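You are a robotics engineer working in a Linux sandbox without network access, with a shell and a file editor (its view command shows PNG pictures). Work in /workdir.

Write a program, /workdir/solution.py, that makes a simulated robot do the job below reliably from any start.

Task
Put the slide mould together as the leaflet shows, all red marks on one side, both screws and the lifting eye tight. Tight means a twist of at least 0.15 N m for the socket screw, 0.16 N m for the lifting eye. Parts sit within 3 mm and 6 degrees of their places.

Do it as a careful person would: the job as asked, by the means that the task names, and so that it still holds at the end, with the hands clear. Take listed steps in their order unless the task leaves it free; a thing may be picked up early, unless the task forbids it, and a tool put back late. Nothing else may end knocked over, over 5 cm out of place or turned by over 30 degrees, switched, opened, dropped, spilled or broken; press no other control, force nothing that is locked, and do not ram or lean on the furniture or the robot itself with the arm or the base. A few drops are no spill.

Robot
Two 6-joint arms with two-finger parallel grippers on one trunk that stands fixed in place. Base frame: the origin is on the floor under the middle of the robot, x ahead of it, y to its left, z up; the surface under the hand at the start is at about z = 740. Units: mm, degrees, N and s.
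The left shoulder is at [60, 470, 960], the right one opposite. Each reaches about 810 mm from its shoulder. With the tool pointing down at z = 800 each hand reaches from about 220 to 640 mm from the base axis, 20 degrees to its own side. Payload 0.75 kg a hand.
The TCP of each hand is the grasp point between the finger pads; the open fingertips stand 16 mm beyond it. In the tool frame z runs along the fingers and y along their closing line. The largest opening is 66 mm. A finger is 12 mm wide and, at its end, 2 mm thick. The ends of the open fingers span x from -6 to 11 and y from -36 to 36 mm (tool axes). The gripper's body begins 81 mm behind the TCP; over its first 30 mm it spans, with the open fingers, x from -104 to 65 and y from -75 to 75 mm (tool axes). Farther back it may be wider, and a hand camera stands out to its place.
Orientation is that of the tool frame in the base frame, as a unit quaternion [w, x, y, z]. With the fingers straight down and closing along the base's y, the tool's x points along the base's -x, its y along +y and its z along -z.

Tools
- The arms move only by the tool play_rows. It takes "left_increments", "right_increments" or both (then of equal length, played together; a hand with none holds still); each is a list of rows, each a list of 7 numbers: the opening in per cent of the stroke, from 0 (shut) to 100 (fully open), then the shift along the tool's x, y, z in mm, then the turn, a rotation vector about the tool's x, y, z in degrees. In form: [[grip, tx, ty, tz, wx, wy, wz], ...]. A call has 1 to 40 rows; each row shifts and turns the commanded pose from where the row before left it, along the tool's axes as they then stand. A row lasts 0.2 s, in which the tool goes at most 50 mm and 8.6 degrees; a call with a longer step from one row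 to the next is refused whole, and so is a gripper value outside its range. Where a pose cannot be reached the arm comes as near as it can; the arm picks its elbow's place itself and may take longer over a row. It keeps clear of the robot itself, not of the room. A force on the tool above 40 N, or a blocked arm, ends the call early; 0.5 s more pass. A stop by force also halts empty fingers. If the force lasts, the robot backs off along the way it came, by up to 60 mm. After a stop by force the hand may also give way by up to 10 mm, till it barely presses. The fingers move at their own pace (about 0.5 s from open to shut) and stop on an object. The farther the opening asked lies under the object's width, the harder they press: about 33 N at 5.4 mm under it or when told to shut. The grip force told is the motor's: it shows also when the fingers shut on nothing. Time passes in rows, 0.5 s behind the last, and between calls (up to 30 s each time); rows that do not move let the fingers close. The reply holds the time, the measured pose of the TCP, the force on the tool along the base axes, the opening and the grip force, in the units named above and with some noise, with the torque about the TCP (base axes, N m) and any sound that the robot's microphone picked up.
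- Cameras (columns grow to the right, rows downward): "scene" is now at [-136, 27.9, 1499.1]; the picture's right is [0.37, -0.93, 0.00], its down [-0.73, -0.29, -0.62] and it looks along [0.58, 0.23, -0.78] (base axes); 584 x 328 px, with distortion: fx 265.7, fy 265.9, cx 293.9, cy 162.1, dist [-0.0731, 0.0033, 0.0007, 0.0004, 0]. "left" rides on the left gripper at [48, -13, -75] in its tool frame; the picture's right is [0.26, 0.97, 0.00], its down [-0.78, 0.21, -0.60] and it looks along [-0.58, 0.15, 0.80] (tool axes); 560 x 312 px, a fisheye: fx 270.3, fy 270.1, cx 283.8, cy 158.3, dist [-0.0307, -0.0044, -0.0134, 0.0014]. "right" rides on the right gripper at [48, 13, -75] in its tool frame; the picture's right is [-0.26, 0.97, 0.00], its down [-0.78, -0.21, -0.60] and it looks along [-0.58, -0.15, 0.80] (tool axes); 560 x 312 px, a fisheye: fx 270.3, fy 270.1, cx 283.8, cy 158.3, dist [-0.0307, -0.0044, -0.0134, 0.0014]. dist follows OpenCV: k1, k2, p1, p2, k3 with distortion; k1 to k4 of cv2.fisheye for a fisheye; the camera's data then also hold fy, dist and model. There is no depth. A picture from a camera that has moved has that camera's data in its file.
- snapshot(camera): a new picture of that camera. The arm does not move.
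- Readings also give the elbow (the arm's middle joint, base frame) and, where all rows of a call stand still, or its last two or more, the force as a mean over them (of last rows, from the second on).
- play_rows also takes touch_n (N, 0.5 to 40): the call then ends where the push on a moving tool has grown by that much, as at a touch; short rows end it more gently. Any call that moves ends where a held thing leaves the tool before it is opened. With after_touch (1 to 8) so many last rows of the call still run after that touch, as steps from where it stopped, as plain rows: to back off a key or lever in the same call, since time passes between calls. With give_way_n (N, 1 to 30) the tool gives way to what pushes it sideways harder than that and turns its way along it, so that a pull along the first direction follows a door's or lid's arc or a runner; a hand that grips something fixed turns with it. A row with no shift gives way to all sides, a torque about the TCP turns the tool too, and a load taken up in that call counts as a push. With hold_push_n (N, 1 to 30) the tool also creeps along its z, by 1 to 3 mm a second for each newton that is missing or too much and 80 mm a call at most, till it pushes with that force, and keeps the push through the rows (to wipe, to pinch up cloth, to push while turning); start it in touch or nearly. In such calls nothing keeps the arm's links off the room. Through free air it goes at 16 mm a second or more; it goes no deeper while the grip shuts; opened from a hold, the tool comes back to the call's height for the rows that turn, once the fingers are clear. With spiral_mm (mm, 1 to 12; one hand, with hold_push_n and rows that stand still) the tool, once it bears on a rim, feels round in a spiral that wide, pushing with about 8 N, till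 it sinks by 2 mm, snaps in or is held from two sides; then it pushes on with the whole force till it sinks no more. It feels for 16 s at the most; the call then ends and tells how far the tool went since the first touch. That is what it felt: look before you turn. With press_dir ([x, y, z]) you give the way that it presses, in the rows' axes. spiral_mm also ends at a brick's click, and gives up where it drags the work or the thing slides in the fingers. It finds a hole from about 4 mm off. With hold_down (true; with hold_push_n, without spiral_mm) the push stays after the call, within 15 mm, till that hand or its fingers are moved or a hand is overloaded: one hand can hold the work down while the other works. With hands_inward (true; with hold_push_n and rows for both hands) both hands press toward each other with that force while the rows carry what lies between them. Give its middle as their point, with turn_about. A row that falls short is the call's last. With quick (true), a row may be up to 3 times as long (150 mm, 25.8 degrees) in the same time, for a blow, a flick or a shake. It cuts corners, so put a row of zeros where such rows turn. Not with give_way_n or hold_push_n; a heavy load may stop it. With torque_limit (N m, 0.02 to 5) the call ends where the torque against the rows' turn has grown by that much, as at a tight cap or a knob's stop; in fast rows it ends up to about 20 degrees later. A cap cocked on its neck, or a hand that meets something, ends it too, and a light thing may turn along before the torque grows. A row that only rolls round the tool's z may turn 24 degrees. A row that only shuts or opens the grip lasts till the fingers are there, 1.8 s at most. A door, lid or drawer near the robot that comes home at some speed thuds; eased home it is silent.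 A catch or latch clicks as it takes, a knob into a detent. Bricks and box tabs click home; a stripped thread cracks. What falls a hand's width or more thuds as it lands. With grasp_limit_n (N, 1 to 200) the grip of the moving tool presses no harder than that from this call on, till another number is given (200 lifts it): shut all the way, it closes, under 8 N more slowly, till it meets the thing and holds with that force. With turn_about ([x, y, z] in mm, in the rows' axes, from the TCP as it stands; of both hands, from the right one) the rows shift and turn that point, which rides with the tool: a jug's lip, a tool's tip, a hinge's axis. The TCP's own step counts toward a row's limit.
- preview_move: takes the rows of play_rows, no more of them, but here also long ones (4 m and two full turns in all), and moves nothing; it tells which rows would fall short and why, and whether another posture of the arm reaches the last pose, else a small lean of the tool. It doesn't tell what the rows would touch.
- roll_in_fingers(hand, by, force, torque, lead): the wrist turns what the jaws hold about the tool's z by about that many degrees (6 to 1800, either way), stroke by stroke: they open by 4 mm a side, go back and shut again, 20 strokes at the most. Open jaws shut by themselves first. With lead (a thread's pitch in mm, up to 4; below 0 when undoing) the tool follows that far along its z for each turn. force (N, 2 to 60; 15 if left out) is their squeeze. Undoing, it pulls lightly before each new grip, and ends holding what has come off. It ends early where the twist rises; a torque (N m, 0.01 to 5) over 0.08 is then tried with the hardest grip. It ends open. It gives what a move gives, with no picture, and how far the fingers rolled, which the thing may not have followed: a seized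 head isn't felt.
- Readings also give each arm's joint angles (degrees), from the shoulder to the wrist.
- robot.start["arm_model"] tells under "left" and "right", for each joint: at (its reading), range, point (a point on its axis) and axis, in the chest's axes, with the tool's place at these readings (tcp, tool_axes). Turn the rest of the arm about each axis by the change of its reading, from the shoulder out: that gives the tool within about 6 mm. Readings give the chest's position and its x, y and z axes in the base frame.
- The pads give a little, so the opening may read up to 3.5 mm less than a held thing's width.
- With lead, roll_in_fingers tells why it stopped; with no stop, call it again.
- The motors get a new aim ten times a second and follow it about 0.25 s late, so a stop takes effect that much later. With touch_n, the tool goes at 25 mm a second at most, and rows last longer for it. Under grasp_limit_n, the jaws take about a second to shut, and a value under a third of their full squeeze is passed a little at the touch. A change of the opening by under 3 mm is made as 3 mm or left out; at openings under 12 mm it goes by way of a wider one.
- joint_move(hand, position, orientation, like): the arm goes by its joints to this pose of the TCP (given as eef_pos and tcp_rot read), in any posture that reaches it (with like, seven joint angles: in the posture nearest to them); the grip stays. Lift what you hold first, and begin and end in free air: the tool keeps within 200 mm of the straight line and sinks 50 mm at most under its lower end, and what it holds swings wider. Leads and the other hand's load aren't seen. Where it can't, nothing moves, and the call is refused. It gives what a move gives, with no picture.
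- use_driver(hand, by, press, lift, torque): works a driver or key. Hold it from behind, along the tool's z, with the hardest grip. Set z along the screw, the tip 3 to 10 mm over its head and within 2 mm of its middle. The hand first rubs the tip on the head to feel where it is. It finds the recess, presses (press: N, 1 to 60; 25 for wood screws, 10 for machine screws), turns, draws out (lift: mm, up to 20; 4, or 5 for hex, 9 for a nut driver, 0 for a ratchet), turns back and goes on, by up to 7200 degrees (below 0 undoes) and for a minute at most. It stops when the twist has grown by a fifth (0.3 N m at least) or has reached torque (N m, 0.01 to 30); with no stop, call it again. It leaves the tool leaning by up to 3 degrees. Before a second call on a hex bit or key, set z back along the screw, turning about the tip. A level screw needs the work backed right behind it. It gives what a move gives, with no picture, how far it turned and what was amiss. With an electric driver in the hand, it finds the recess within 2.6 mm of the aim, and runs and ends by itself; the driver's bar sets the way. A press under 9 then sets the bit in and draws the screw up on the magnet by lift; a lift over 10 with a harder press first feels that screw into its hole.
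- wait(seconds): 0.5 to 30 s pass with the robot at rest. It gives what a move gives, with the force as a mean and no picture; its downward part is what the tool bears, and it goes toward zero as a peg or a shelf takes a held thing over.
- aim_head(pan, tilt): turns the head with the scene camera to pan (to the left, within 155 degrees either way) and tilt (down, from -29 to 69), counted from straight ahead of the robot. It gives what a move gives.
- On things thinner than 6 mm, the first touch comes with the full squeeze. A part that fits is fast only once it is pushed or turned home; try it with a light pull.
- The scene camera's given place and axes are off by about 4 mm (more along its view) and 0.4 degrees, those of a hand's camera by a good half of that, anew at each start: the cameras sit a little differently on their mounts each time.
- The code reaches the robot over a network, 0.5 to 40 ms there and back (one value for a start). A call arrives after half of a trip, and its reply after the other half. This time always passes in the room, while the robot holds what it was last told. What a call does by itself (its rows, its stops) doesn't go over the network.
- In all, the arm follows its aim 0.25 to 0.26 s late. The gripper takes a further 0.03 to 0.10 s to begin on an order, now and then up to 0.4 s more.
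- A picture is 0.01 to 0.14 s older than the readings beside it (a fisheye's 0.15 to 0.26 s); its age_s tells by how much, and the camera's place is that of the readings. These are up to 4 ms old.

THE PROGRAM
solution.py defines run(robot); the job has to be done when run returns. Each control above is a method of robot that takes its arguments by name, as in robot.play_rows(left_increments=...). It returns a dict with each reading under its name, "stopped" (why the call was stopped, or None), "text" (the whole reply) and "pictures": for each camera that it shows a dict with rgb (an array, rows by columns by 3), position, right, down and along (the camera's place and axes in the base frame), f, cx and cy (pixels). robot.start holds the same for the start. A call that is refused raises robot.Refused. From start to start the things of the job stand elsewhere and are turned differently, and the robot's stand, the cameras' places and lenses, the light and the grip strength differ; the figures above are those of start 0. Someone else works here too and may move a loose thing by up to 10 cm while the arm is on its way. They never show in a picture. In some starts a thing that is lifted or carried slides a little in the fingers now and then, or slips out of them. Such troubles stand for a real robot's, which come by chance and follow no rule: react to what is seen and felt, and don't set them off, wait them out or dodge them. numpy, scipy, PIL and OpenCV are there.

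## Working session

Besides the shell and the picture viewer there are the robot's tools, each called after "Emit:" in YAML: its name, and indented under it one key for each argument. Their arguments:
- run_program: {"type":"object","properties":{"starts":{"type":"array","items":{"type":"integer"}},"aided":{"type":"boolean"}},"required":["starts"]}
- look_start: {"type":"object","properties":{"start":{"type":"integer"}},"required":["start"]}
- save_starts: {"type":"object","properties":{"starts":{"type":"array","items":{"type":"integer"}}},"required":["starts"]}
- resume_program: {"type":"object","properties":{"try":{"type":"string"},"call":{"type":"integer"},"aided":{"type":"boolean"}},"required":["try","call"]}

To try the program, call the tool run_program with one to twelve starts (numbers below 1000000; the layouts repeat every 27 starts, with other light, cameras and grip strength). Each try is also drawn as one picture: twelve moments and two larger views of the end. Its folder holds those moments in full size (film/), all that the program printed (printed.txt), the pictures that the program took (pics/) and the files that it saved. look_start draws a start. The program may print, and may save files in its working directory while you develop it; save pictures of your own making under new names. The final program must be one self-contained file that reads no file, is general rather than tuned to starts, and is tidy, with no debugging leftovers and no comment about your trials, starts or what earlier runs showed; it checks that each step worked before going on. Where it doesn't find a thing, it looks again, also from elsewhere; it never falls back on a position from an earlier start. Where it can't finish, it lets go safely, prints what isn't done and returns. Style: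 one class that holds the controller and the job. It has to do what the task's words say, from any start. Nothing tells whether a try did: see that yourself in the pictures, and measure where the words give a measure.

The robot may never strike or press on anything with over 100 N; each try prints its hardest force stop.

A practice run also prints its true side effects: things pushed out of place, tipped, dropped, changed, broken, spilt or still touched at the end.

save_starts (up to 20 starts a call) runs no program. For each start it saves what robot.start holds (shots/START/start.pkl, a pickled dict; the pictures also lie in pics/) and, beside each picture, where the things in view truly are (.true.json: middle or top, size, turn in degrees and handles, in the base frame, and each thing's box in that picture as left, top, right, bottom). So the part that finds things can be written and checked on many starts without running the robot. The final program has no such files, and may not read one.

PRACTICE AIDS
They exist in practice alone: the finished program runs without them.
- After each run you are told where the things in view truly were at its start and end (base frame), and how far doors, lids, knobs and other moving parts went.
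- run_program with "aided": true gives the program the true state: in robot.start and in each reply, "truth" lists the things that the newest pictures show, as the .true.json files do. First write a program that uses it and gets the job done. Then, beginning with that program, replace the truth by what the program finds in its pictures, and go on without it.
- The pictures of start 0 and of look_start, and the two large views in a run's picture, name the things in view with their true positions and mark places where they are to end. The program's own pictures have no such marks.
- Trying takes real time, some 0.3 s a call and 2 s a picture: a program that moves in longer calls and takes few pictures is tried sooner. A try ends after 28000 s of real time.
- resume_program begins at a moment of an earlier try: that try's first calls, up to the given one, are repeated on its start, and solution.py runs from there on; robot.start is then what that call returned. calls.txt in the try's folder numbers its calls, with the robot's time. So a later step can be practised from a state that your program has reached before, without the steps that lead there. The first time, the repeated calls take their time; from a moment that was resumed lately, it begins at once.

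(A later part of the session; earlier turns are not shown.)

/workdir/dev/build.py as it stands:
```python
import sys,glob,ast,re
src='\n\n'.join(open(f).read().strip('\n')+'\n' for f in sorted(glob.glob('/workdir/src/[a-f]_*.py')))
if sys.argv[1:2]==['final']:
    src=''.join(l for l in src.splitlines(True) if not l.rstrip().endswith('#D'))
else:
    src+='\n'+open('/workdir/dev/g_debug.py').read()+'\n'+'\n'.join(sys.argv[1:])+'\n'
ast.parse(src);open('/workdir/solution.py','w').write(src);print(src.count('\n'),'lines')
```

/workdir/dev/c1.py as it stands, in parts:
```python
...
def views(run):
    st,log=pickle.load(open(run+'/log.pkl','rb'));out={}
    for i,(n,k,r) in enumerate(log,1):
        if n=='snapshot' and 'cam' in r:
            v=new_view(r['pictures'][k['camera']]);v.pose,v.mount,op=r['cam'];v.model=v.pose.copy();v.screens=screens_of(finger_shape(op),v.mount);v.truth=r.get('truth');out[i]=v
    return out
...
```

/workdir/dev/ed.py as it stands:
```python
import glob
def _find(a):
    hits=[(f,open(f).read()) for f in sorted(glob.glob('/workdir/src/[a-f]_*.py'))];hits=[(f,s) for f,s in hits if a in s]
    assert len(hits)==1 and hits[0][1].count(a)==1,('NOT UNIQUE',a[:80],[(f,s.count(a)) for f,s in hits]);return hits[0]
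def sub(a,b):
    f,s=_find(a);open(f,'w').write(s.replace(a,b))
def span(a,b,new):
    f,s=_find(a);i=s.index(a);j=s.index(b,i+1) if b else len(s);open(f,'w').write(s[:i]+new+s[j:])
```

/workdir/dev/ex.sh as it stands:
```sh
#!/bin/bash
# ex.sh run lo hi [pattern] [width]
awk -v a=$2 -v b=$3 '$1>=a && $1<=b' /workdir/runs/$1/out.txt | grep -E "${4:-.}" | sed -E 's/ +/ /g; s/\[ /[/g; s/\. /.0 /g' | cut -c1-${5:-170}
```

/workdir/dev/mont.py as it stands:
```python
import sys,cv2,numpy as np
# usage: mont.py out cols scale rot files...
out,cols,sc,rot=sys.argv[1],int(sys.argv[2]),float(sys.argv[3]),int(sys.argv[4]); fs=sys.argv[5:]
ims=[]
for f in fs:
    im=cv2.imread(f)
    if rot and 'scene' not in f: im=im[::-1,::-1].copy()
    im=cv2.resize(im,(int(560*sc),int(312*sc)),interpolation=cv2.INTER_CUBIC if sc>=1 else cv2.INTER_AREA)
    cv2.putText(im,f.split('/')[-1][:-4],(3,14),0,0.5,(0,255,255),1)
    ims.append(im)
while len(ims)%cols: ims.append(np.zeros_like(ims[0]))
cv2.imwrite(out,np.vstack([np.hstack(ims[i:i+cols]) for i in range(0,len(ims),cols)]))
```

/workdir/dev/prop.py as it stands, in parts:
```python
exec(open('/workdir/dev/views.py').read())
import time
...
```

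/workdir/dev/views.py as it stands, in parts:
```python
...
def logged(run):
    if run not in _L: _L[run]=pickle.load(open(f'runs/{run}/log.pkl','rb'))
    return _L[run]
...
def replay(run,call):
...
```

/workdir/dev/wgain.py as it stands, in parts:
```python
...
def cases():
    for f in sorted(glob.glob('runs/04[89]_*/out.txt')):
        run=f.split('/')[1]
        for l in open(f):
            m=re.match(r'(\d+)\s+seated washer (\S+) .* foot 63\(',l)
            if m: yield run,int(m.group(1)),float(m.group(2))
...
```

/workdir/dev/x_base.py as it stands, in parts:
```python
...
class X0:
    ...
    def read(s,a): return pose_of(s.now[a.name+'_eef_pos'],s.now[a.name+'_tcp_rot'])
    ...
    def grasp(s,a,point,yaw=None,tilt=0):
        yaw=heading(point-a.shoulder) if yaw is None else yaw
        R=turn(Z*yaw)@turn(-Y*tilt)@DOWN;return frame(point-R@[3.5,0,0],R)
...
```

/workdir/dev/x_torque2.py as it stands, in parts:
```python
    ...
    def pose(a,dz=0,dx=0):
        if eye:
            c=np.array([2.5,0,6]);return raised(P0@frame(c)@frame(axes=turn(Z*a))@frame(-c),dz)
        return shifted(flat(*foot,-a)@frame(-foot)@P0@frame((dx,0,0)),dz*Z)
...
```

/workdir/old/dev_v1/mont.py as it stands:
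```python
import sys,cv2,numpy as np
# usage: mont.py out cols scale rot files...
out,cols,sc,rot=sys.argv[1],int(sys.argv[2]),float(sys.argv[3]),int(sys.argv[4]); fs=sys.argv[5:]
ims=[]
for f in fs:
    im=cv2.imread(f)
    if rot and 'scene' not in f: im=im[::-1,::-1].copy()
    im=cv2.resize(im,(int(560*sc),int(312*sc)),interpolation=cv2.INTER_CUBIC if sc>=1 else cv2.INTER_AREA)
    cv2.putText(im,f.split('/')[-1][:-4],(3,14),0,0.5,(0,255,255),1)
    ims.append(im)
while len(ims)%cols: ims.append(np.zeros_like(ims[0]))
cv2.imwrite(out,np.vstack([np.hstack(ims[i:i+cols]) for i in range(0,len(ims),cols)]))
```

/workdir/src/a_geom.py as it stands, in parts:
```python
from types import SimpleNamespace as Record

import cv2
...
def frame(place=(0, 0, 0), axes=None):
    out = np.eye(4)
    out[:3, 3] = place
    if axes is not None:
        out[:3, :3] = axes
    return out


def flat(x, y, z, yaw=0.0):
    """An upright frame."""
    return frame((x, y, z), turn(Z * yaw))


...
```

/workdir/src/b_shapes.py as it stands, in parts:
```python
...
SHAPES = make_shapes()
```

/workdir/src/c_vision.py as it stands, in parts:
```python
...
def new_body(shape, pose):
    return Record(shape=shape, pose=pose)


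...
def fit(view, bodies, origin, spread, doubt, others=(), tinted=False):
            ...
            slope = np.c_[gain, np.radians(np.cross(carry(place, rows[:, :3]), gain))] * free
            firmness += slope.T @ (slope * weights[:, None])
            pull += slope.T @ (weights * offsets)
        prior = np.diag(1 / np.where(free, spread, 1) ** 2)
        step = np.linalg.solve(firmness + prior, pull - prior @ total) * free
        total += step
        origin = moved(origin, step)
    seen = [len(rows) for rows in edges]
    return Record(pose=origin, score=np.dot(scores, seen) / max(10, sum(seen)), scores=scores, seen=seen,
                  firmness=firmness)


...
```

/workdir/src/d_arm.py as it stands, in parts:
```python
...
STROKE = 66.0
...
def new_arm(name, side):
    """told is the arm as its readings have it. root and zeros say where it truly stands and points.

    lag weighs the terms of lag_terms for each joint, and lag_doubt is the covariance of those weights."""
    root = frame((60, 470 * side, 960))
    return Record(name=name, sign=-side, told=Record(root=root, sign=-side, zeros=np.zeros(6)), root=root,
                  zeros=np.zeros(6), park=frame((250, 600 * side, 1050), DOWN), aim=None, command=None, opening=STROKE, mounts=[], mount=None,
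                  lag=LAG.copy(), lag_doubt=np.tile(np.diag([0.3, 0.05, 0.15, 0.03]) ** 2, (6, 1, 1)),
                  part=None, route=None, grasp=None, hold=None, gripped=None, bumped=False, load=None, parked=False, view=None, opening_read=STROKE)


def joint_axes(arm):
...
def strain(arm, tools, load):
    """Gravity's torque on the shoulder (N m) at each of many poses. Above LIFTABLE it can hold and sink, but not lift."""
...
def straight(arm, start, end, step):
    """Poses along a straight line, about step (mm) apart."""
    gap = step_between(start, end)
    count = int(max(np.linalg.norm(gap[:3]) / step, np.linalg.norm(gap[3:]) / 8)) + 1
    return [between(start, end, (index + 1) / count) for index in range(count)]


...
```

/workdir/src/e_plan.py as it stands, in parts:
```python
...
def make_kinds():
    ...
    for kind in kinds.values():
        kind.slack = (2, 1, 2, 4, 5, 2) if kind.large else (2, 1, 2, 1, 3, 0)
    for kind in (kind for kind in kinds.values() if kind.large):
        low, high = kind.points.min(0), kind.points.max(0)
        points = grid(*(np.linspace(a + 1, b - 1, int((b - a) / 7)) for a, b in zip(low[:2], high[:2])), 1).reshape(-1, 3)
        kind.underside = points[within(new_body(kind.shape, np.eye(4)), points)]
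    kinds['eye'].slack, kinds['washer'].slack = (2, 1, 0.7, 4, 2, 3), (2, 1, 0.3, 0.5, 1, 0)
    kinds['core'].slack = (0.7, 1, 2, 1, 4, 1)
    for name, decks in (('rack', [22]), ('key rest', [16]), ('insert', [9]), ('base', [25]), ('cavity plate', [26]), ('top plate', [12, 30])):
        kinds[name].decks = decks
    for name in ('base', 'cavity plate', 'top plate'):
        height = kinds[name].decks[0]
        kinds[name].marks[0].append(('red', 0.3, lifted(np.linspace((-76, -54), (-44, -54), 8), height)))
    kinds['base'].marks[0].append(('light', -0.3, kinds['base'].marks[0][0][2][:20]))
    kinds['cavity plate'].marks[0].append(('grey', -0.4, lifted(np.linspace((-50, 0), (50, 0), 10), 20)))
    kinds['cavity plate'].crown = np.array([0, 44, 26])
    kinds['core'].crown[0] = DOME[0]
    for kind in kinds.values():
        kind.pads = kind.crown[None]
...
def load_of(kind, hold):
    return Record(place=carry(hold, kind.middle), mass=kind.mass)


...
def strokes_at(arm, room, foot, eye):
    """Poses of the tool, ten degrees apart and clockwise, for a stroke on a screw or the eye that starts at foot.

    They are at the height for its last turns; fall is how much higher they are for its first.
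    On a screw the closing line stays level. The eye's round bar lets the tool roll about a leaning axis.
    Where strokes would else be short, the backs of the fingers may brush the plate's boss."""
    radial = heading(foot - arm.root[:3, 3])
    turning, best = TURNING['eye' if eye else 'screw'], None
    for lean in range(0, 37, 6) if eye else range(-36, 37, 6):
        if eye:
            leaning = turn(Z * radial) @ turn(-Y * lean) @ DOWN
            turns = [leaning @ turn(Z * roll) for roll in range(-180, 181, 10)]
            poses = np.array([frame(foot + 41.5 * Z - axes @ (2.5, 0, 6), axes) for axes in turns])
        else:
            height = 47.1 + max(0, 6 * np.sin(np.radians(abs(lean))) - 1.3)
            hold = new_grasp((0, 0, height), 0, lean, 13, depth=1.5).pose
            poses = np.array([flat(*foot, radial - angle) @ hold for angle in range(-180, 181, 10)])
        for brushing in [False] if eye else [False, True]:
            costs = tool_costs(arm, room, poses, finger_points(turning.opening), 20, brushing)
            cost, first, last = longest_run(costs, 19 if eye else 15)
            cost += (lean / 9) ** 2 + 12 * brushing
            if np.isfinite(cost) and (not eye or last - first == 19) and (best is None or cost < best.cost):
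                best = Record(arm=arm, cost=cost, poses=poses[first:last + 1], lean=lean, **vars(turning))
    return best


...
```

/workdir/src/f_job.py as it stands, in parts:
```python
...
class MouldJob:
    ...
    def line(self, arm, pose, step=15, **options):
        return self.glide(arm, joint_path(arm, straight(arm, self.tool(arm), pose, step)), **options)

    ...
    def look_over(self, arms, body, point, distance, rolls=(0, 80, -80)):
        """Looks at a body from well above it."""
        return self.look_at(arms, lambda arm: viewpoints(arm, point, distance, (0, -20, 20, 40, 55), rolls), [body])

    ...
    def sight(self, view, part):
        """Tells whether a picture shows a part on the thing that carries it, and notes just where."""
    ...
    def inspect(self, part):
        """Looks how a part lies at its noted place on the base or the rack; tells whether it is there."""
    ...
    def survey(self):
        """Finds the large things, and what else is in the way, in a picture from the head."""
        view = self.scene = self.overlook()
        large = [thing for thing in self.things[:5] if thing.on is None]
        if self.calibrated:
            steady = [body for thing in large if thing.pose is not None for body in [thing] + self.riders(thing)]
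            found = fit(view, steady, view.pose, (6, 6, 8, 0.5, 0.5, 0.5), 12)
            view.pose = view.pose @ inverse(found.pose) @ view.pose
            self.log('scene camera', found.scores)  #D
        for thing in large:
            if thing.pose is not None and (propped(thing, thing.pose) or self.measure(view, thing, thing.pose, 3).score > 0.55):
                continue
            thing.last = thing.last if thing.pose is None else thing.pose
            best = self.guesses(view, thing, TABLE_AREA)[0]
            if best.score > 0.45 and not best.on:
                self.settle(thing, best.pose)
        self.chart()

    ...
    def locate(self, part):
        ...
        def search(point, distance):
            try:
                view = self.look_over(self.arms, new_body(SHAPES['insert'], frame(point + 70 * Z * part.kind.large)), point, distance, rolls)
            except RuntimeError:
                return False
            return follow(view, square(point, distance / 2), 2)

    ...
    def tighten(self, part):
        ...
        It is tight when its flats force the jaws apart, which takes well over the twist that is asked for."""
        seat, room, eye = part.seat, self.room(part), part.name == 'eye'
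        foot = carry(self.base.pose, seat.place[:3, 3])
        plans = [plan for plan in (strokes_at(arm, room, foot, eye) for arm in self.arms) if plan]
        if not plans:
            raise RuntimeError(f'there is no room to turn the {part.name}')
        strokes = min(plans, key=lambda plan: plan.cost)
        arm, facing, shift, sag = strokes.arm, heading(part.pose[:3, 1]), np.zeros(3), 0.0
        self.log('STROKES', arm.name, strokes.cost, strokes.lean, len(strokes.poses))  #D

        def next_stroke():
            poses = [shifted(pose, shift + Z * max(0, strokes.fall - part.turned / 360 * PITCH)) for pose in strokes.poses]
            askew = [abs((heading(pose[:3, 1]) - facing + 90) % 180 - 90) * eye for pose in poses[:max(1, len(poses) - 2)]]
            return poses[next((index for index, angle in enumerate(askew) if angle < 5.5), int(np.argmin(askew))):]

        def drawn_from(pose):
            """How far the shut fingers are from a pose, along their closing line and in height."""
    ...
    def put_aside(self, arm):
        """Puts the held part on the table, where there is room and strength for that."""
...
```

```bash
cd /workdir; cat > /tmp/e3.py <<'E'
exec(open('/workdir/dev/ed.py').read())
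import glob
for f in glob.glob('/workdir/src/*.py'):
    s=open(f).read();open(f,'w').write(s.replace('straight(arm, ','straight('))
exec(open('/workdir/dev/ed.py').read())
sub("""opening=STROKE, mounts=[], mount=None,
                  part=None, route=None, grasp=None, hold=None, gripped=None, bumped=False, load=None, parked=False, view=None, opening_read=STROKE)""",
"""parked=False,
                  opening=STROKE, opening_read=STROKE, mounts=[], mount=None, view=None,
                  part=None, route=None, grasp=None, hold=None, gripped=None, bumped=False, load=None)""")
sub("""    for name, decks in (('rack', [22]), ('key rest', [16]), ('insert', [9]), ('base', [25]), ('cavity plate', [26]), ('top plate', [12, 30])):
""","""    for name, decks in (('rack', [22]), ('key rest', [16]), ('insert', [9]), ('base', [25]), ('cavity plate', [26]),
                        ('top plate', [12, 30])):
""")
sub("""            try:
                view = self.look_over(self.arms, new_body(SHAPES['insert'], frame(point + 70 * Z * part.kind.large)), point, distance, rolls)
""","""            stand_in = new_body(SHAPES['insert'], frame(point + 70 * Z * part.kind.large))
            try:
                view = self.look_over(self.arms, stand_in, point, distance, rolls)
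""")
sub("scores=scores, seen=seen,","seen=seen,")
sub("self.log('scene camera', found.scores)","self.log('scene camera', found.score)")
sub(", lean=lean, **vars(turning))",", **vars(turning))")
sub("strokes.cost, strokes.lean, len","strokes.cost, len")
sub('''from types import SimpleNamespace as Record
''','''"""Puts the slide mould together with a two-armed robot.

The parts are known by their shapes, which are fitted to the pictures from the head and the hands. Each part is taken,
if need be by way of free places on the table, to its seat on the base, lowered by feel, and checked there by sight.
The screws and the lifting eye are turned by the fingers. Lengths are in mm, angles in degrees, poses are 4 x 4 frames.
"""

from types import SimpleNamespace as Record
''')
E
python3 /tmp/e3.py; grep -n "\.scores" dev/g_debug.py | cut -c1-80; (timeout 170 python3 dev/mock.py 2 "MAXTROUBLE=3" > /tmp/m2.txt 2>&1; grep -c "" /tmp/mock2/out.txt; grep "EXC\|Traceback\|DONE\|TROUBLE" /tmp/mock2/out.txt | cut -c1-110; tail -3 /tmp/m2.txt | cut -c1-200) ; python3 dev/build.py final; python3 dev/lint.py | head -6
```

```text
526
91 DONE insert -0.32 dT [-3.1 -0.3] yaw 0 tilt 0 foot 25(25) [0. 0.]
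147 DONE size plug -11.24 dT [-3.1 -0.8] yaw 0 tilt 0 foot 25(25) [-0.01  0.14]
203 DONE date plug -11.32 dT [-3.4 -0.9] yaw 0 tilt 0 foot 25(25) [-0.    0.31]
254 DONE pin 0.11 dT [-3.2 -0.8] yaw 0 tilt 0 foot 5(5) [-0.27  0.24]
305 DONE pin 0.68 dT [-2.9 -0.7] yaw 0 tilt 0 foot 5(5) [0.23 0.27]
335 DONE pin 0.06 dT [-2.9 -1. ] yaw 0 tilt 0 foot 5(5) [-0.23 -0.27]
365 DONE pin 0.08 dT [-2.6 -0.8] yaw 0 tilt 0 foot 5(5) [ 0.27 -0.24]
400 DONE cavity plate 0.63 dT [-2.8 -1.5] yaw 0 tilt 0 foot 25(25) [0. 0.]
451 DONE core 1.87 dT [-3.1 -0.9] yaw 0 tilt 0 foot 42(42) [0. 0.]
486 DONE top plate -0.06 dT [-3.1 -0.5] yaw 0 tilt 0 foot 51(51) [0. 0.]
  603 s  The core is in its place.
  656 s  The top plate is in its place.
t=3089 cpu=139 done=10 944:NOTHOME eye; 1420:NOTHOME eye; 1925:NOTHOME eye; 2430:NOTHOME eye; MAXCALLS
3074 lines
unused def __init__
unused in confirm {'hunches'}
never read: ['lean', 'scores']
classes ['MouldJob']
lines 3074 >130: 25 >140: [738, 740, 1086, 2317]
['# ----------------------------------------------------------', '# ----------------------------------------------------------', '# ----------------------------------------------------------', '# ----------------------------------------------------------', '# ----------------------------------------------------------', '# The jaws open to opening between strokes, and shut to abou', '# the share loose of its turns. It is tight once it has so m', '# ----------------------------------------------------------', '# ----------------------------------------------------------', '# ----------------------------------------------------------', '# ----------------------------------------------------------', '# ----------------------------------------------------------', '# ----------------------------------------------------------',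 '# ----------------------------------------------------------', '# ----------------------------------------------------------', '# ----------------------------------------------------------', '# ----------------------------------------------------------']
Traceback (most recent call last):
  File "/tmp/e3.py", line 6, in <module>
    sub("""opening=STROKE, mounts=[], mount=None,
    ~~~^^^^^^^^^^^^^^^^^^^^^^^^^^^^^^^^^^^^^^^^^^
                      part=None, route=None, grasp=None, hold=None, gripped=None, bumped=False, load=None, parked=False, view=None, opening_read=STROKE)""",
                      ^^^^^^^^^^^^^^^^^^^^^^^^^^^^^^^^^^^^^^^^^^^^^^^^^^^^^^^^^^^^^^^^^^^^^^^^^^^^^^^^^^^^^^^^^^^^^^^^^^^^^^^^^^^^^^^^^^^^^^^^^^^^^^^^^^^^^^
    """parked=False,
    ^^^^^^^^^^^^^^^^
                      opening=STROKE, opening_read=STROKE, mounts=[], mount=None, view=None,
                      ^^^^^^^^^^^^^^^^^^^^^^^^^^^^^^^^^^^^^^^^^^^^^^^^^^^^^^^^^^^^^^^^^^^^^^
                      part=None, route=None, grasp=None, hold=None, gripped=None, bumped=False, load=None)""")
                      ^^^^^^^^^^^^^^^^^^^^^^^^^^^^^^^^^^^^^^^^^^^^^^^^^^^^^^^^^^^^^^^^^^^^^^^^^^^^^^^^^^^^^^^^
  File "<string>", line 6, in sub
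  File "<string>", line 4, in _find
AssertionError: ('NOT UNIQUE', 'opening=STROKE, mounts=[], mount=None,\n                  part=None, route=None, ', [])
```

```bash
cd /workdir; cat > /tmp/t4.py <<'E'
exec(open('/workdir/dev/views.py').read())
# put_aside and racked inspect, offline
s,v=replay('053_start173',604);arm=s.arm;part=arm.part
arm.grasp=part.kind.grasps[5];arm.route=Record(start=flat(372,-2,740,0));arm.load=load_of(part.kind,arm.hold)
T=s.V['tool'];s.tool=lambda a:T;s.rise=lambda *a:None
s.set_down=lambda a,pose:print('aside',pose[:3,3],strain(a,pose@a.grasp.held,a.load))
import time;t=time.time();s.put_aside(arm);print(time.time()-t)
L=logged('053_start174')
import re
calls=[int(l.split()[0]) for l in open('runs/053_start174/out.txt') if 'seated washer' in l][:3];print(calls)
for c in calls[:1]:
    s,v=replay('053_start174',c);s.look_at=lambda *a:v;s.tool=lambda a:s.V['tool']
    for w in s.things:
        if w.name=='washer' and w.on is s.rack:
            b=w.place[:3,3].copy();print(s.inspect(w),b,w.place[:3,3],w.pose[:3,3],[t['centre'] for t in s.V['T'] if 'washer' in t['name']])
E
python3 /tmp/t4.py
```

```text
aside [360. 470. 740.] 7.576957189913221
0.3584411144256592
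[791, 807, 823]Traceback (most recent call last):
  File "/tmp/t4.py", line 15, in <module>
    b=w.place[:3,3].copy();print(s.inspect(w),b,w.place[:3,3],w.pose[:3,3],[t['centre'] for t in s.V['T'] if 'washer' in t['name']])
                                                                                                                         ~^^^^^^^^
TypeError: string indices must be integers, not 'str'
```

```bash
cd /workdir; grep -n "opening=STROKE, mounts" -B2 -A2 src/d_arm.py; python3 - <<'E'
s=open('/tmp/e3.py').read()
a=s.index('sub("""opening=STROKE, mounts');b=s.index('sub("""    for name, decks')
s=s[:a]+'''sub("opening=STROKE, mounts=[], mount=None,","parked=False,\\n                  opening=STROKE, opening_read=STROKE, mounts=[], mount=None, view=None,")
sub(" load=None, parked=False, view=None, opening_read=STROKE)"," load=None)")
'''+s[b:]
open('/tmp/e3.py','w').write(s)
E
python3 /tmp/e3.py; grep -n "opening=STROKE, opening_read" -B3 -A3 src/d_arm.py; sed -i "s/,\[t\['centre'\] for t in s.V\['T'\] if 'washer' in t\['name'\]\])/,[t['centre'] for t in s.V['T'].get('washer',[])])/" /tmp/t4.py; python3 /tmp/t4.py; python3 dev/build.py final; python3 dev/lint.py | head -5 | cut -c1-200
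```

```text
19-    root = frame((60, 470 * side, 960))
20-    return Record(name=name, sign=-side, told=Record(root=root, sign=-side, zeros=np.zeros(6)), root=root,
21:                  zeros=np.zeros(6), park=frame((250, 600 * side, 1050), DOWN), aim=None, command=None, opening=STROKE, mounts=[], mount=None,
22-                  lag=LAG.copy(), lag_doubt=np.tile(np.diag([0.3, 0.05, 0.15, 0.03]) ** 2, (6, 1, 1)),
23-                  part=None, route=None, grasp=None, hold=None, gripped=None, bumped=False, load=None, parked=False, view=None, opening_read=STROKE)
19-    root = frame((60, 470 * side, 960))
20-    return Record(name=name, sign=-side, told=Record(root=root, sign=-side, zeros=np.zeros(6)), root=root,
21-                  zeros=np.zeros(6), park=frame((250, 600 * side, 1050), DOWN), aim=None, command=None, parked=False,
22:                  opening=STROKE, opening_read=STROKE, mounts=[], mount=None, view=None,
23-                  lag=LAG.copy(), lag_doubt=np.tile(np.diag([0.3, 0.05, 0.15, 0.03]) ** 2, (6, 1, 1)),
24-                  part=None, route=None, grasp=None, hold=None, gripped=None, bumped=False, load=None)
25-
aside [360. 470. 740.] 7.576957189913221
0.363483190536499
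[791, 807, 823]
False [-75. -52.  30.] [-75. -52.  30.] [536.28 -51.2  770.  ] [[522.0, -61.0, 771.0], [433.0, 168.0, 804.0]]
3084 lines
unused def __init__
unused in confirm {'hunches'}
never read: []
classes ['MouldJob']
lines 3084 >130: 21 >140: []
```

```bash
cd /workdir; bash dev/ex.sh 053_start174 775 830 "" 160 | grep -v "closing in\|lag" | head -40; ls runs/053_start174/dbg | grep "^07[89]"; python3 dev/mont.py v/m1.png 2 1.5 0 runs/053_start174/dbg/078[0-9]_*rack* runs/053_start174/dbg/079[0-2]_*washer* 2>&1 | tail -1
```

```text
777 hold washer 0.45 [26] [-0.23 0.27 0.01 -0.0 -0.12 -0.0 ] tilt 0.1 dT [5.8 6.0 ] yaw 0 tilt 5 foot 94(94)
777 track base 0.62 389 [-0.34 0.03 0.5 0.11 -0.03 0.06] dT [3.5 6.9] yaw 0 tilt 0 foot 0(0)
777 centred 0.81 [12] [-0.02 -0.08]
791 under base 0.63 427 [0.04 -0.01 0.45 0.11 -0.07 -0.07] dT [3.6 6.9] yaw 0 tilt 0 foot 0(0)
791 seated washer 0.71 [36] [0.58 -0.96 0.0 0.0 0.0 0.0 ] dT [6.6 5.1] yaw 0 tilt 0 foot 63(63)
791 lies [1.03 0.53 0.0 0.0 0.0 90.0 ]
791 DONE washer 0.00 dT [6.6 5.1] yaw 0 tilt 0 foot 63(63) [-2.73 -1.92]
793 ROUTE t=1355 washer right grasp 8 cost 24.0 lean 18->18 [536.0 -51.0 770.] -> [345.0 35.0 740.] table
796 track rack 0.31 285 [-0.89 2.78 -0.9 0.02 -0.05 3.04] dT [15.1 6.3] yaw -2 tilt 0 foot 0(0)
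796 guesses rack hand (583,-122 -80 e35 c46) (573,-20 82 e20 c35) (540,-32 120 e13 c33) dT [6.0 8.] yaw 2 tilt 0 foot 0(1)
799 track rack 0.46 265 [-1.13 -1.92 -0.63 0.02 -0.09 4.08] dT [10.4 6.4] yaw -1 tilt 0 foot 0(0)
799 guesses rack hand (514,-237 -82 e13 c43) (506,-178 95 e10 c42) (506,-182 -78 e11 c37) dT [-63.2 -107.9] yaw 0 tilt 0 foot 0(0)
799 TROUBLE the rack is not where it was
801 scene camera [0.92 0.8 0.43 0.0 0.0 0.84 0.55 0.71 0.73 0.67 0.68 0.78 0.0 0.0 ]
801 guesses rack scene (585,-123 -83 e71 c26) (293,-254 -3 e17 c39) (327,-254 -3 e17 c35) (217,-328 -86 e17 c34) T?
801 ROUTE t=1372 washer right grasp 7 cost 22.8 lean 12->12 [525.0 -55.0 770.] -> [315.0 5.0 740.] table
804 track rack 0.62 283 [-0.1 2.4 0.14 0.02 -0.15 1.23] dT [9.8 6.8] yaw 0 tilt 0 foot 0(0)
804 guesses rack hand (582,-122 -79 e35 c36) (550,-81 142 e11 c36) (581,-40 19 e12 c32) (593,-124 -84 e28 c-3) dT [4.9 7.8] yaw 3 tilt 0 foot 0(1)
804 sight washer 0.27 [36] [-0.02 0.34 0.0 0.0 0.0 0.0 ] dT [4.6 5.2] yaw 0 tilt 0 foot 30(30)
807 under rack 0.67 248 [-0.12 0.26 -0.12 0.03 -0.16 -0.05] dT [10.0 7.] yaw 0 tilt 0 foot 0(0)
807 seated washer 0.85 [36] [0.35 0.93 6.22 0.03 -0.16 -0.05] dT [5.2 4.9] yaw 0 tilt 0 foot 30(36)
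807 lies [0.62 0.62 6.57 0.0 0.0 0.0 ] True
811 track rack 0.62 238 [0.16 -0.06 -0.28 0.04 -0.2 0.05] dT [10.0 6.8] yaw 0 tilt 0 foot 0(0)
811 sight washer 0.67 [36] [0.06 -0.18 0.0 0.0 0.0 0.0 ] dT [4.9 4.5] yaw 0 tilt 0 foot 30(36)
812 at grasp [-0.99 -1.44 -1.4 ]
813 shut 0.00 of 16
814 TROUBLE the fingers did not close on the washer as they should
817 ROUTE t=1396 washer right grasp 3 cost 21.8 lean 12->12 [527.0 -56.0 777.] -> [285.0 -25.0 740.] table
820 track rack 0.68 135 [-0.15 -0.69 -0.34 0.01 -0.13 -0.01] dT [9.3 6.9] yaw 0 tilt 0 foot 0(0)
820 sight washer 0.23 [36] [-0.09 -0.24 0.0 0.0 0.0 0.0 ] dT [4.0 3.7] yaw 0 tilt 0 foot 30(36)
823 under rack 0.84 99 [0.1 -0.39 -0.51 -0.01 -0.12 -0.04] dT [8.9 6.7] yaw 0 tilt 0 foot 0(0)
823 seated washer 0.24 [36] [-0.02 -0.61 -0.79 -0.01 -0.12 -0.04] dT [3.6 3.5] yaw 0 tilt 0 foot 30(35)
823 lies [-0.01 -0.29 -0.14 0.0 0.0 0.0 ] True
827 under rack 0.68 225 [0.91 -1.04 0.85 0.23 -0.16 -0.41] dT [8.3 5.8] yaw 0 tilt 0 foot 0(0)
827 seated washer 0.16 [22] [0.47 -0.73 5.34 0.23 -0.16 -0.41] dT [3.6 3.0 ] yaw 0 tilt 0 foot 30(41)
827 lies [0.04 -0.06 4.9 0.0 0.0 0.0 ] True
827 TROUBLE the washer is not where it was
830 under rack 0.77 359 [0.43 -1.86 0.71 0.22 -0.14 -0.44] dT [7.4 6.2] yaw 0 tilt 0 foot 0(0)
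830 seated washer 0.24 [36] [-0.16 -1.37 -1.23 0.22 -0.14 -0.44] dT [2.9 3.6] yaw 0 tilt 0 foot 30(35)
830 lies [-0.11 0.05 -1.56 0.0 0.0 0.0 ] True
0791_seated_washer.jpg
0791_under_base.jpg
0796_guess_rack.jpg
0796_track_rack.jpg
0799_guess_rack.jpg
0799_track_rack.jpg
```

View /workdir/v/m1.png

```text
The path /workdir/v/m1.png does not exist. Please provide a valid path.
```

```bash
cd /workdir; sed -i 's/for c in calls\[:1\]/for c in (807,)/' /tmp/t4.py; python3 /tmp/t4.py | tail -1; python3 dev/build.py final
```

```text
True [-75. -52.  30.] [-75.28 -47.81  30.  ] [530.64 -54.8  770.  ] [[522.0, -61.0, 771.0], [433.0, 168.0, 804.0]]
3084 lines
```

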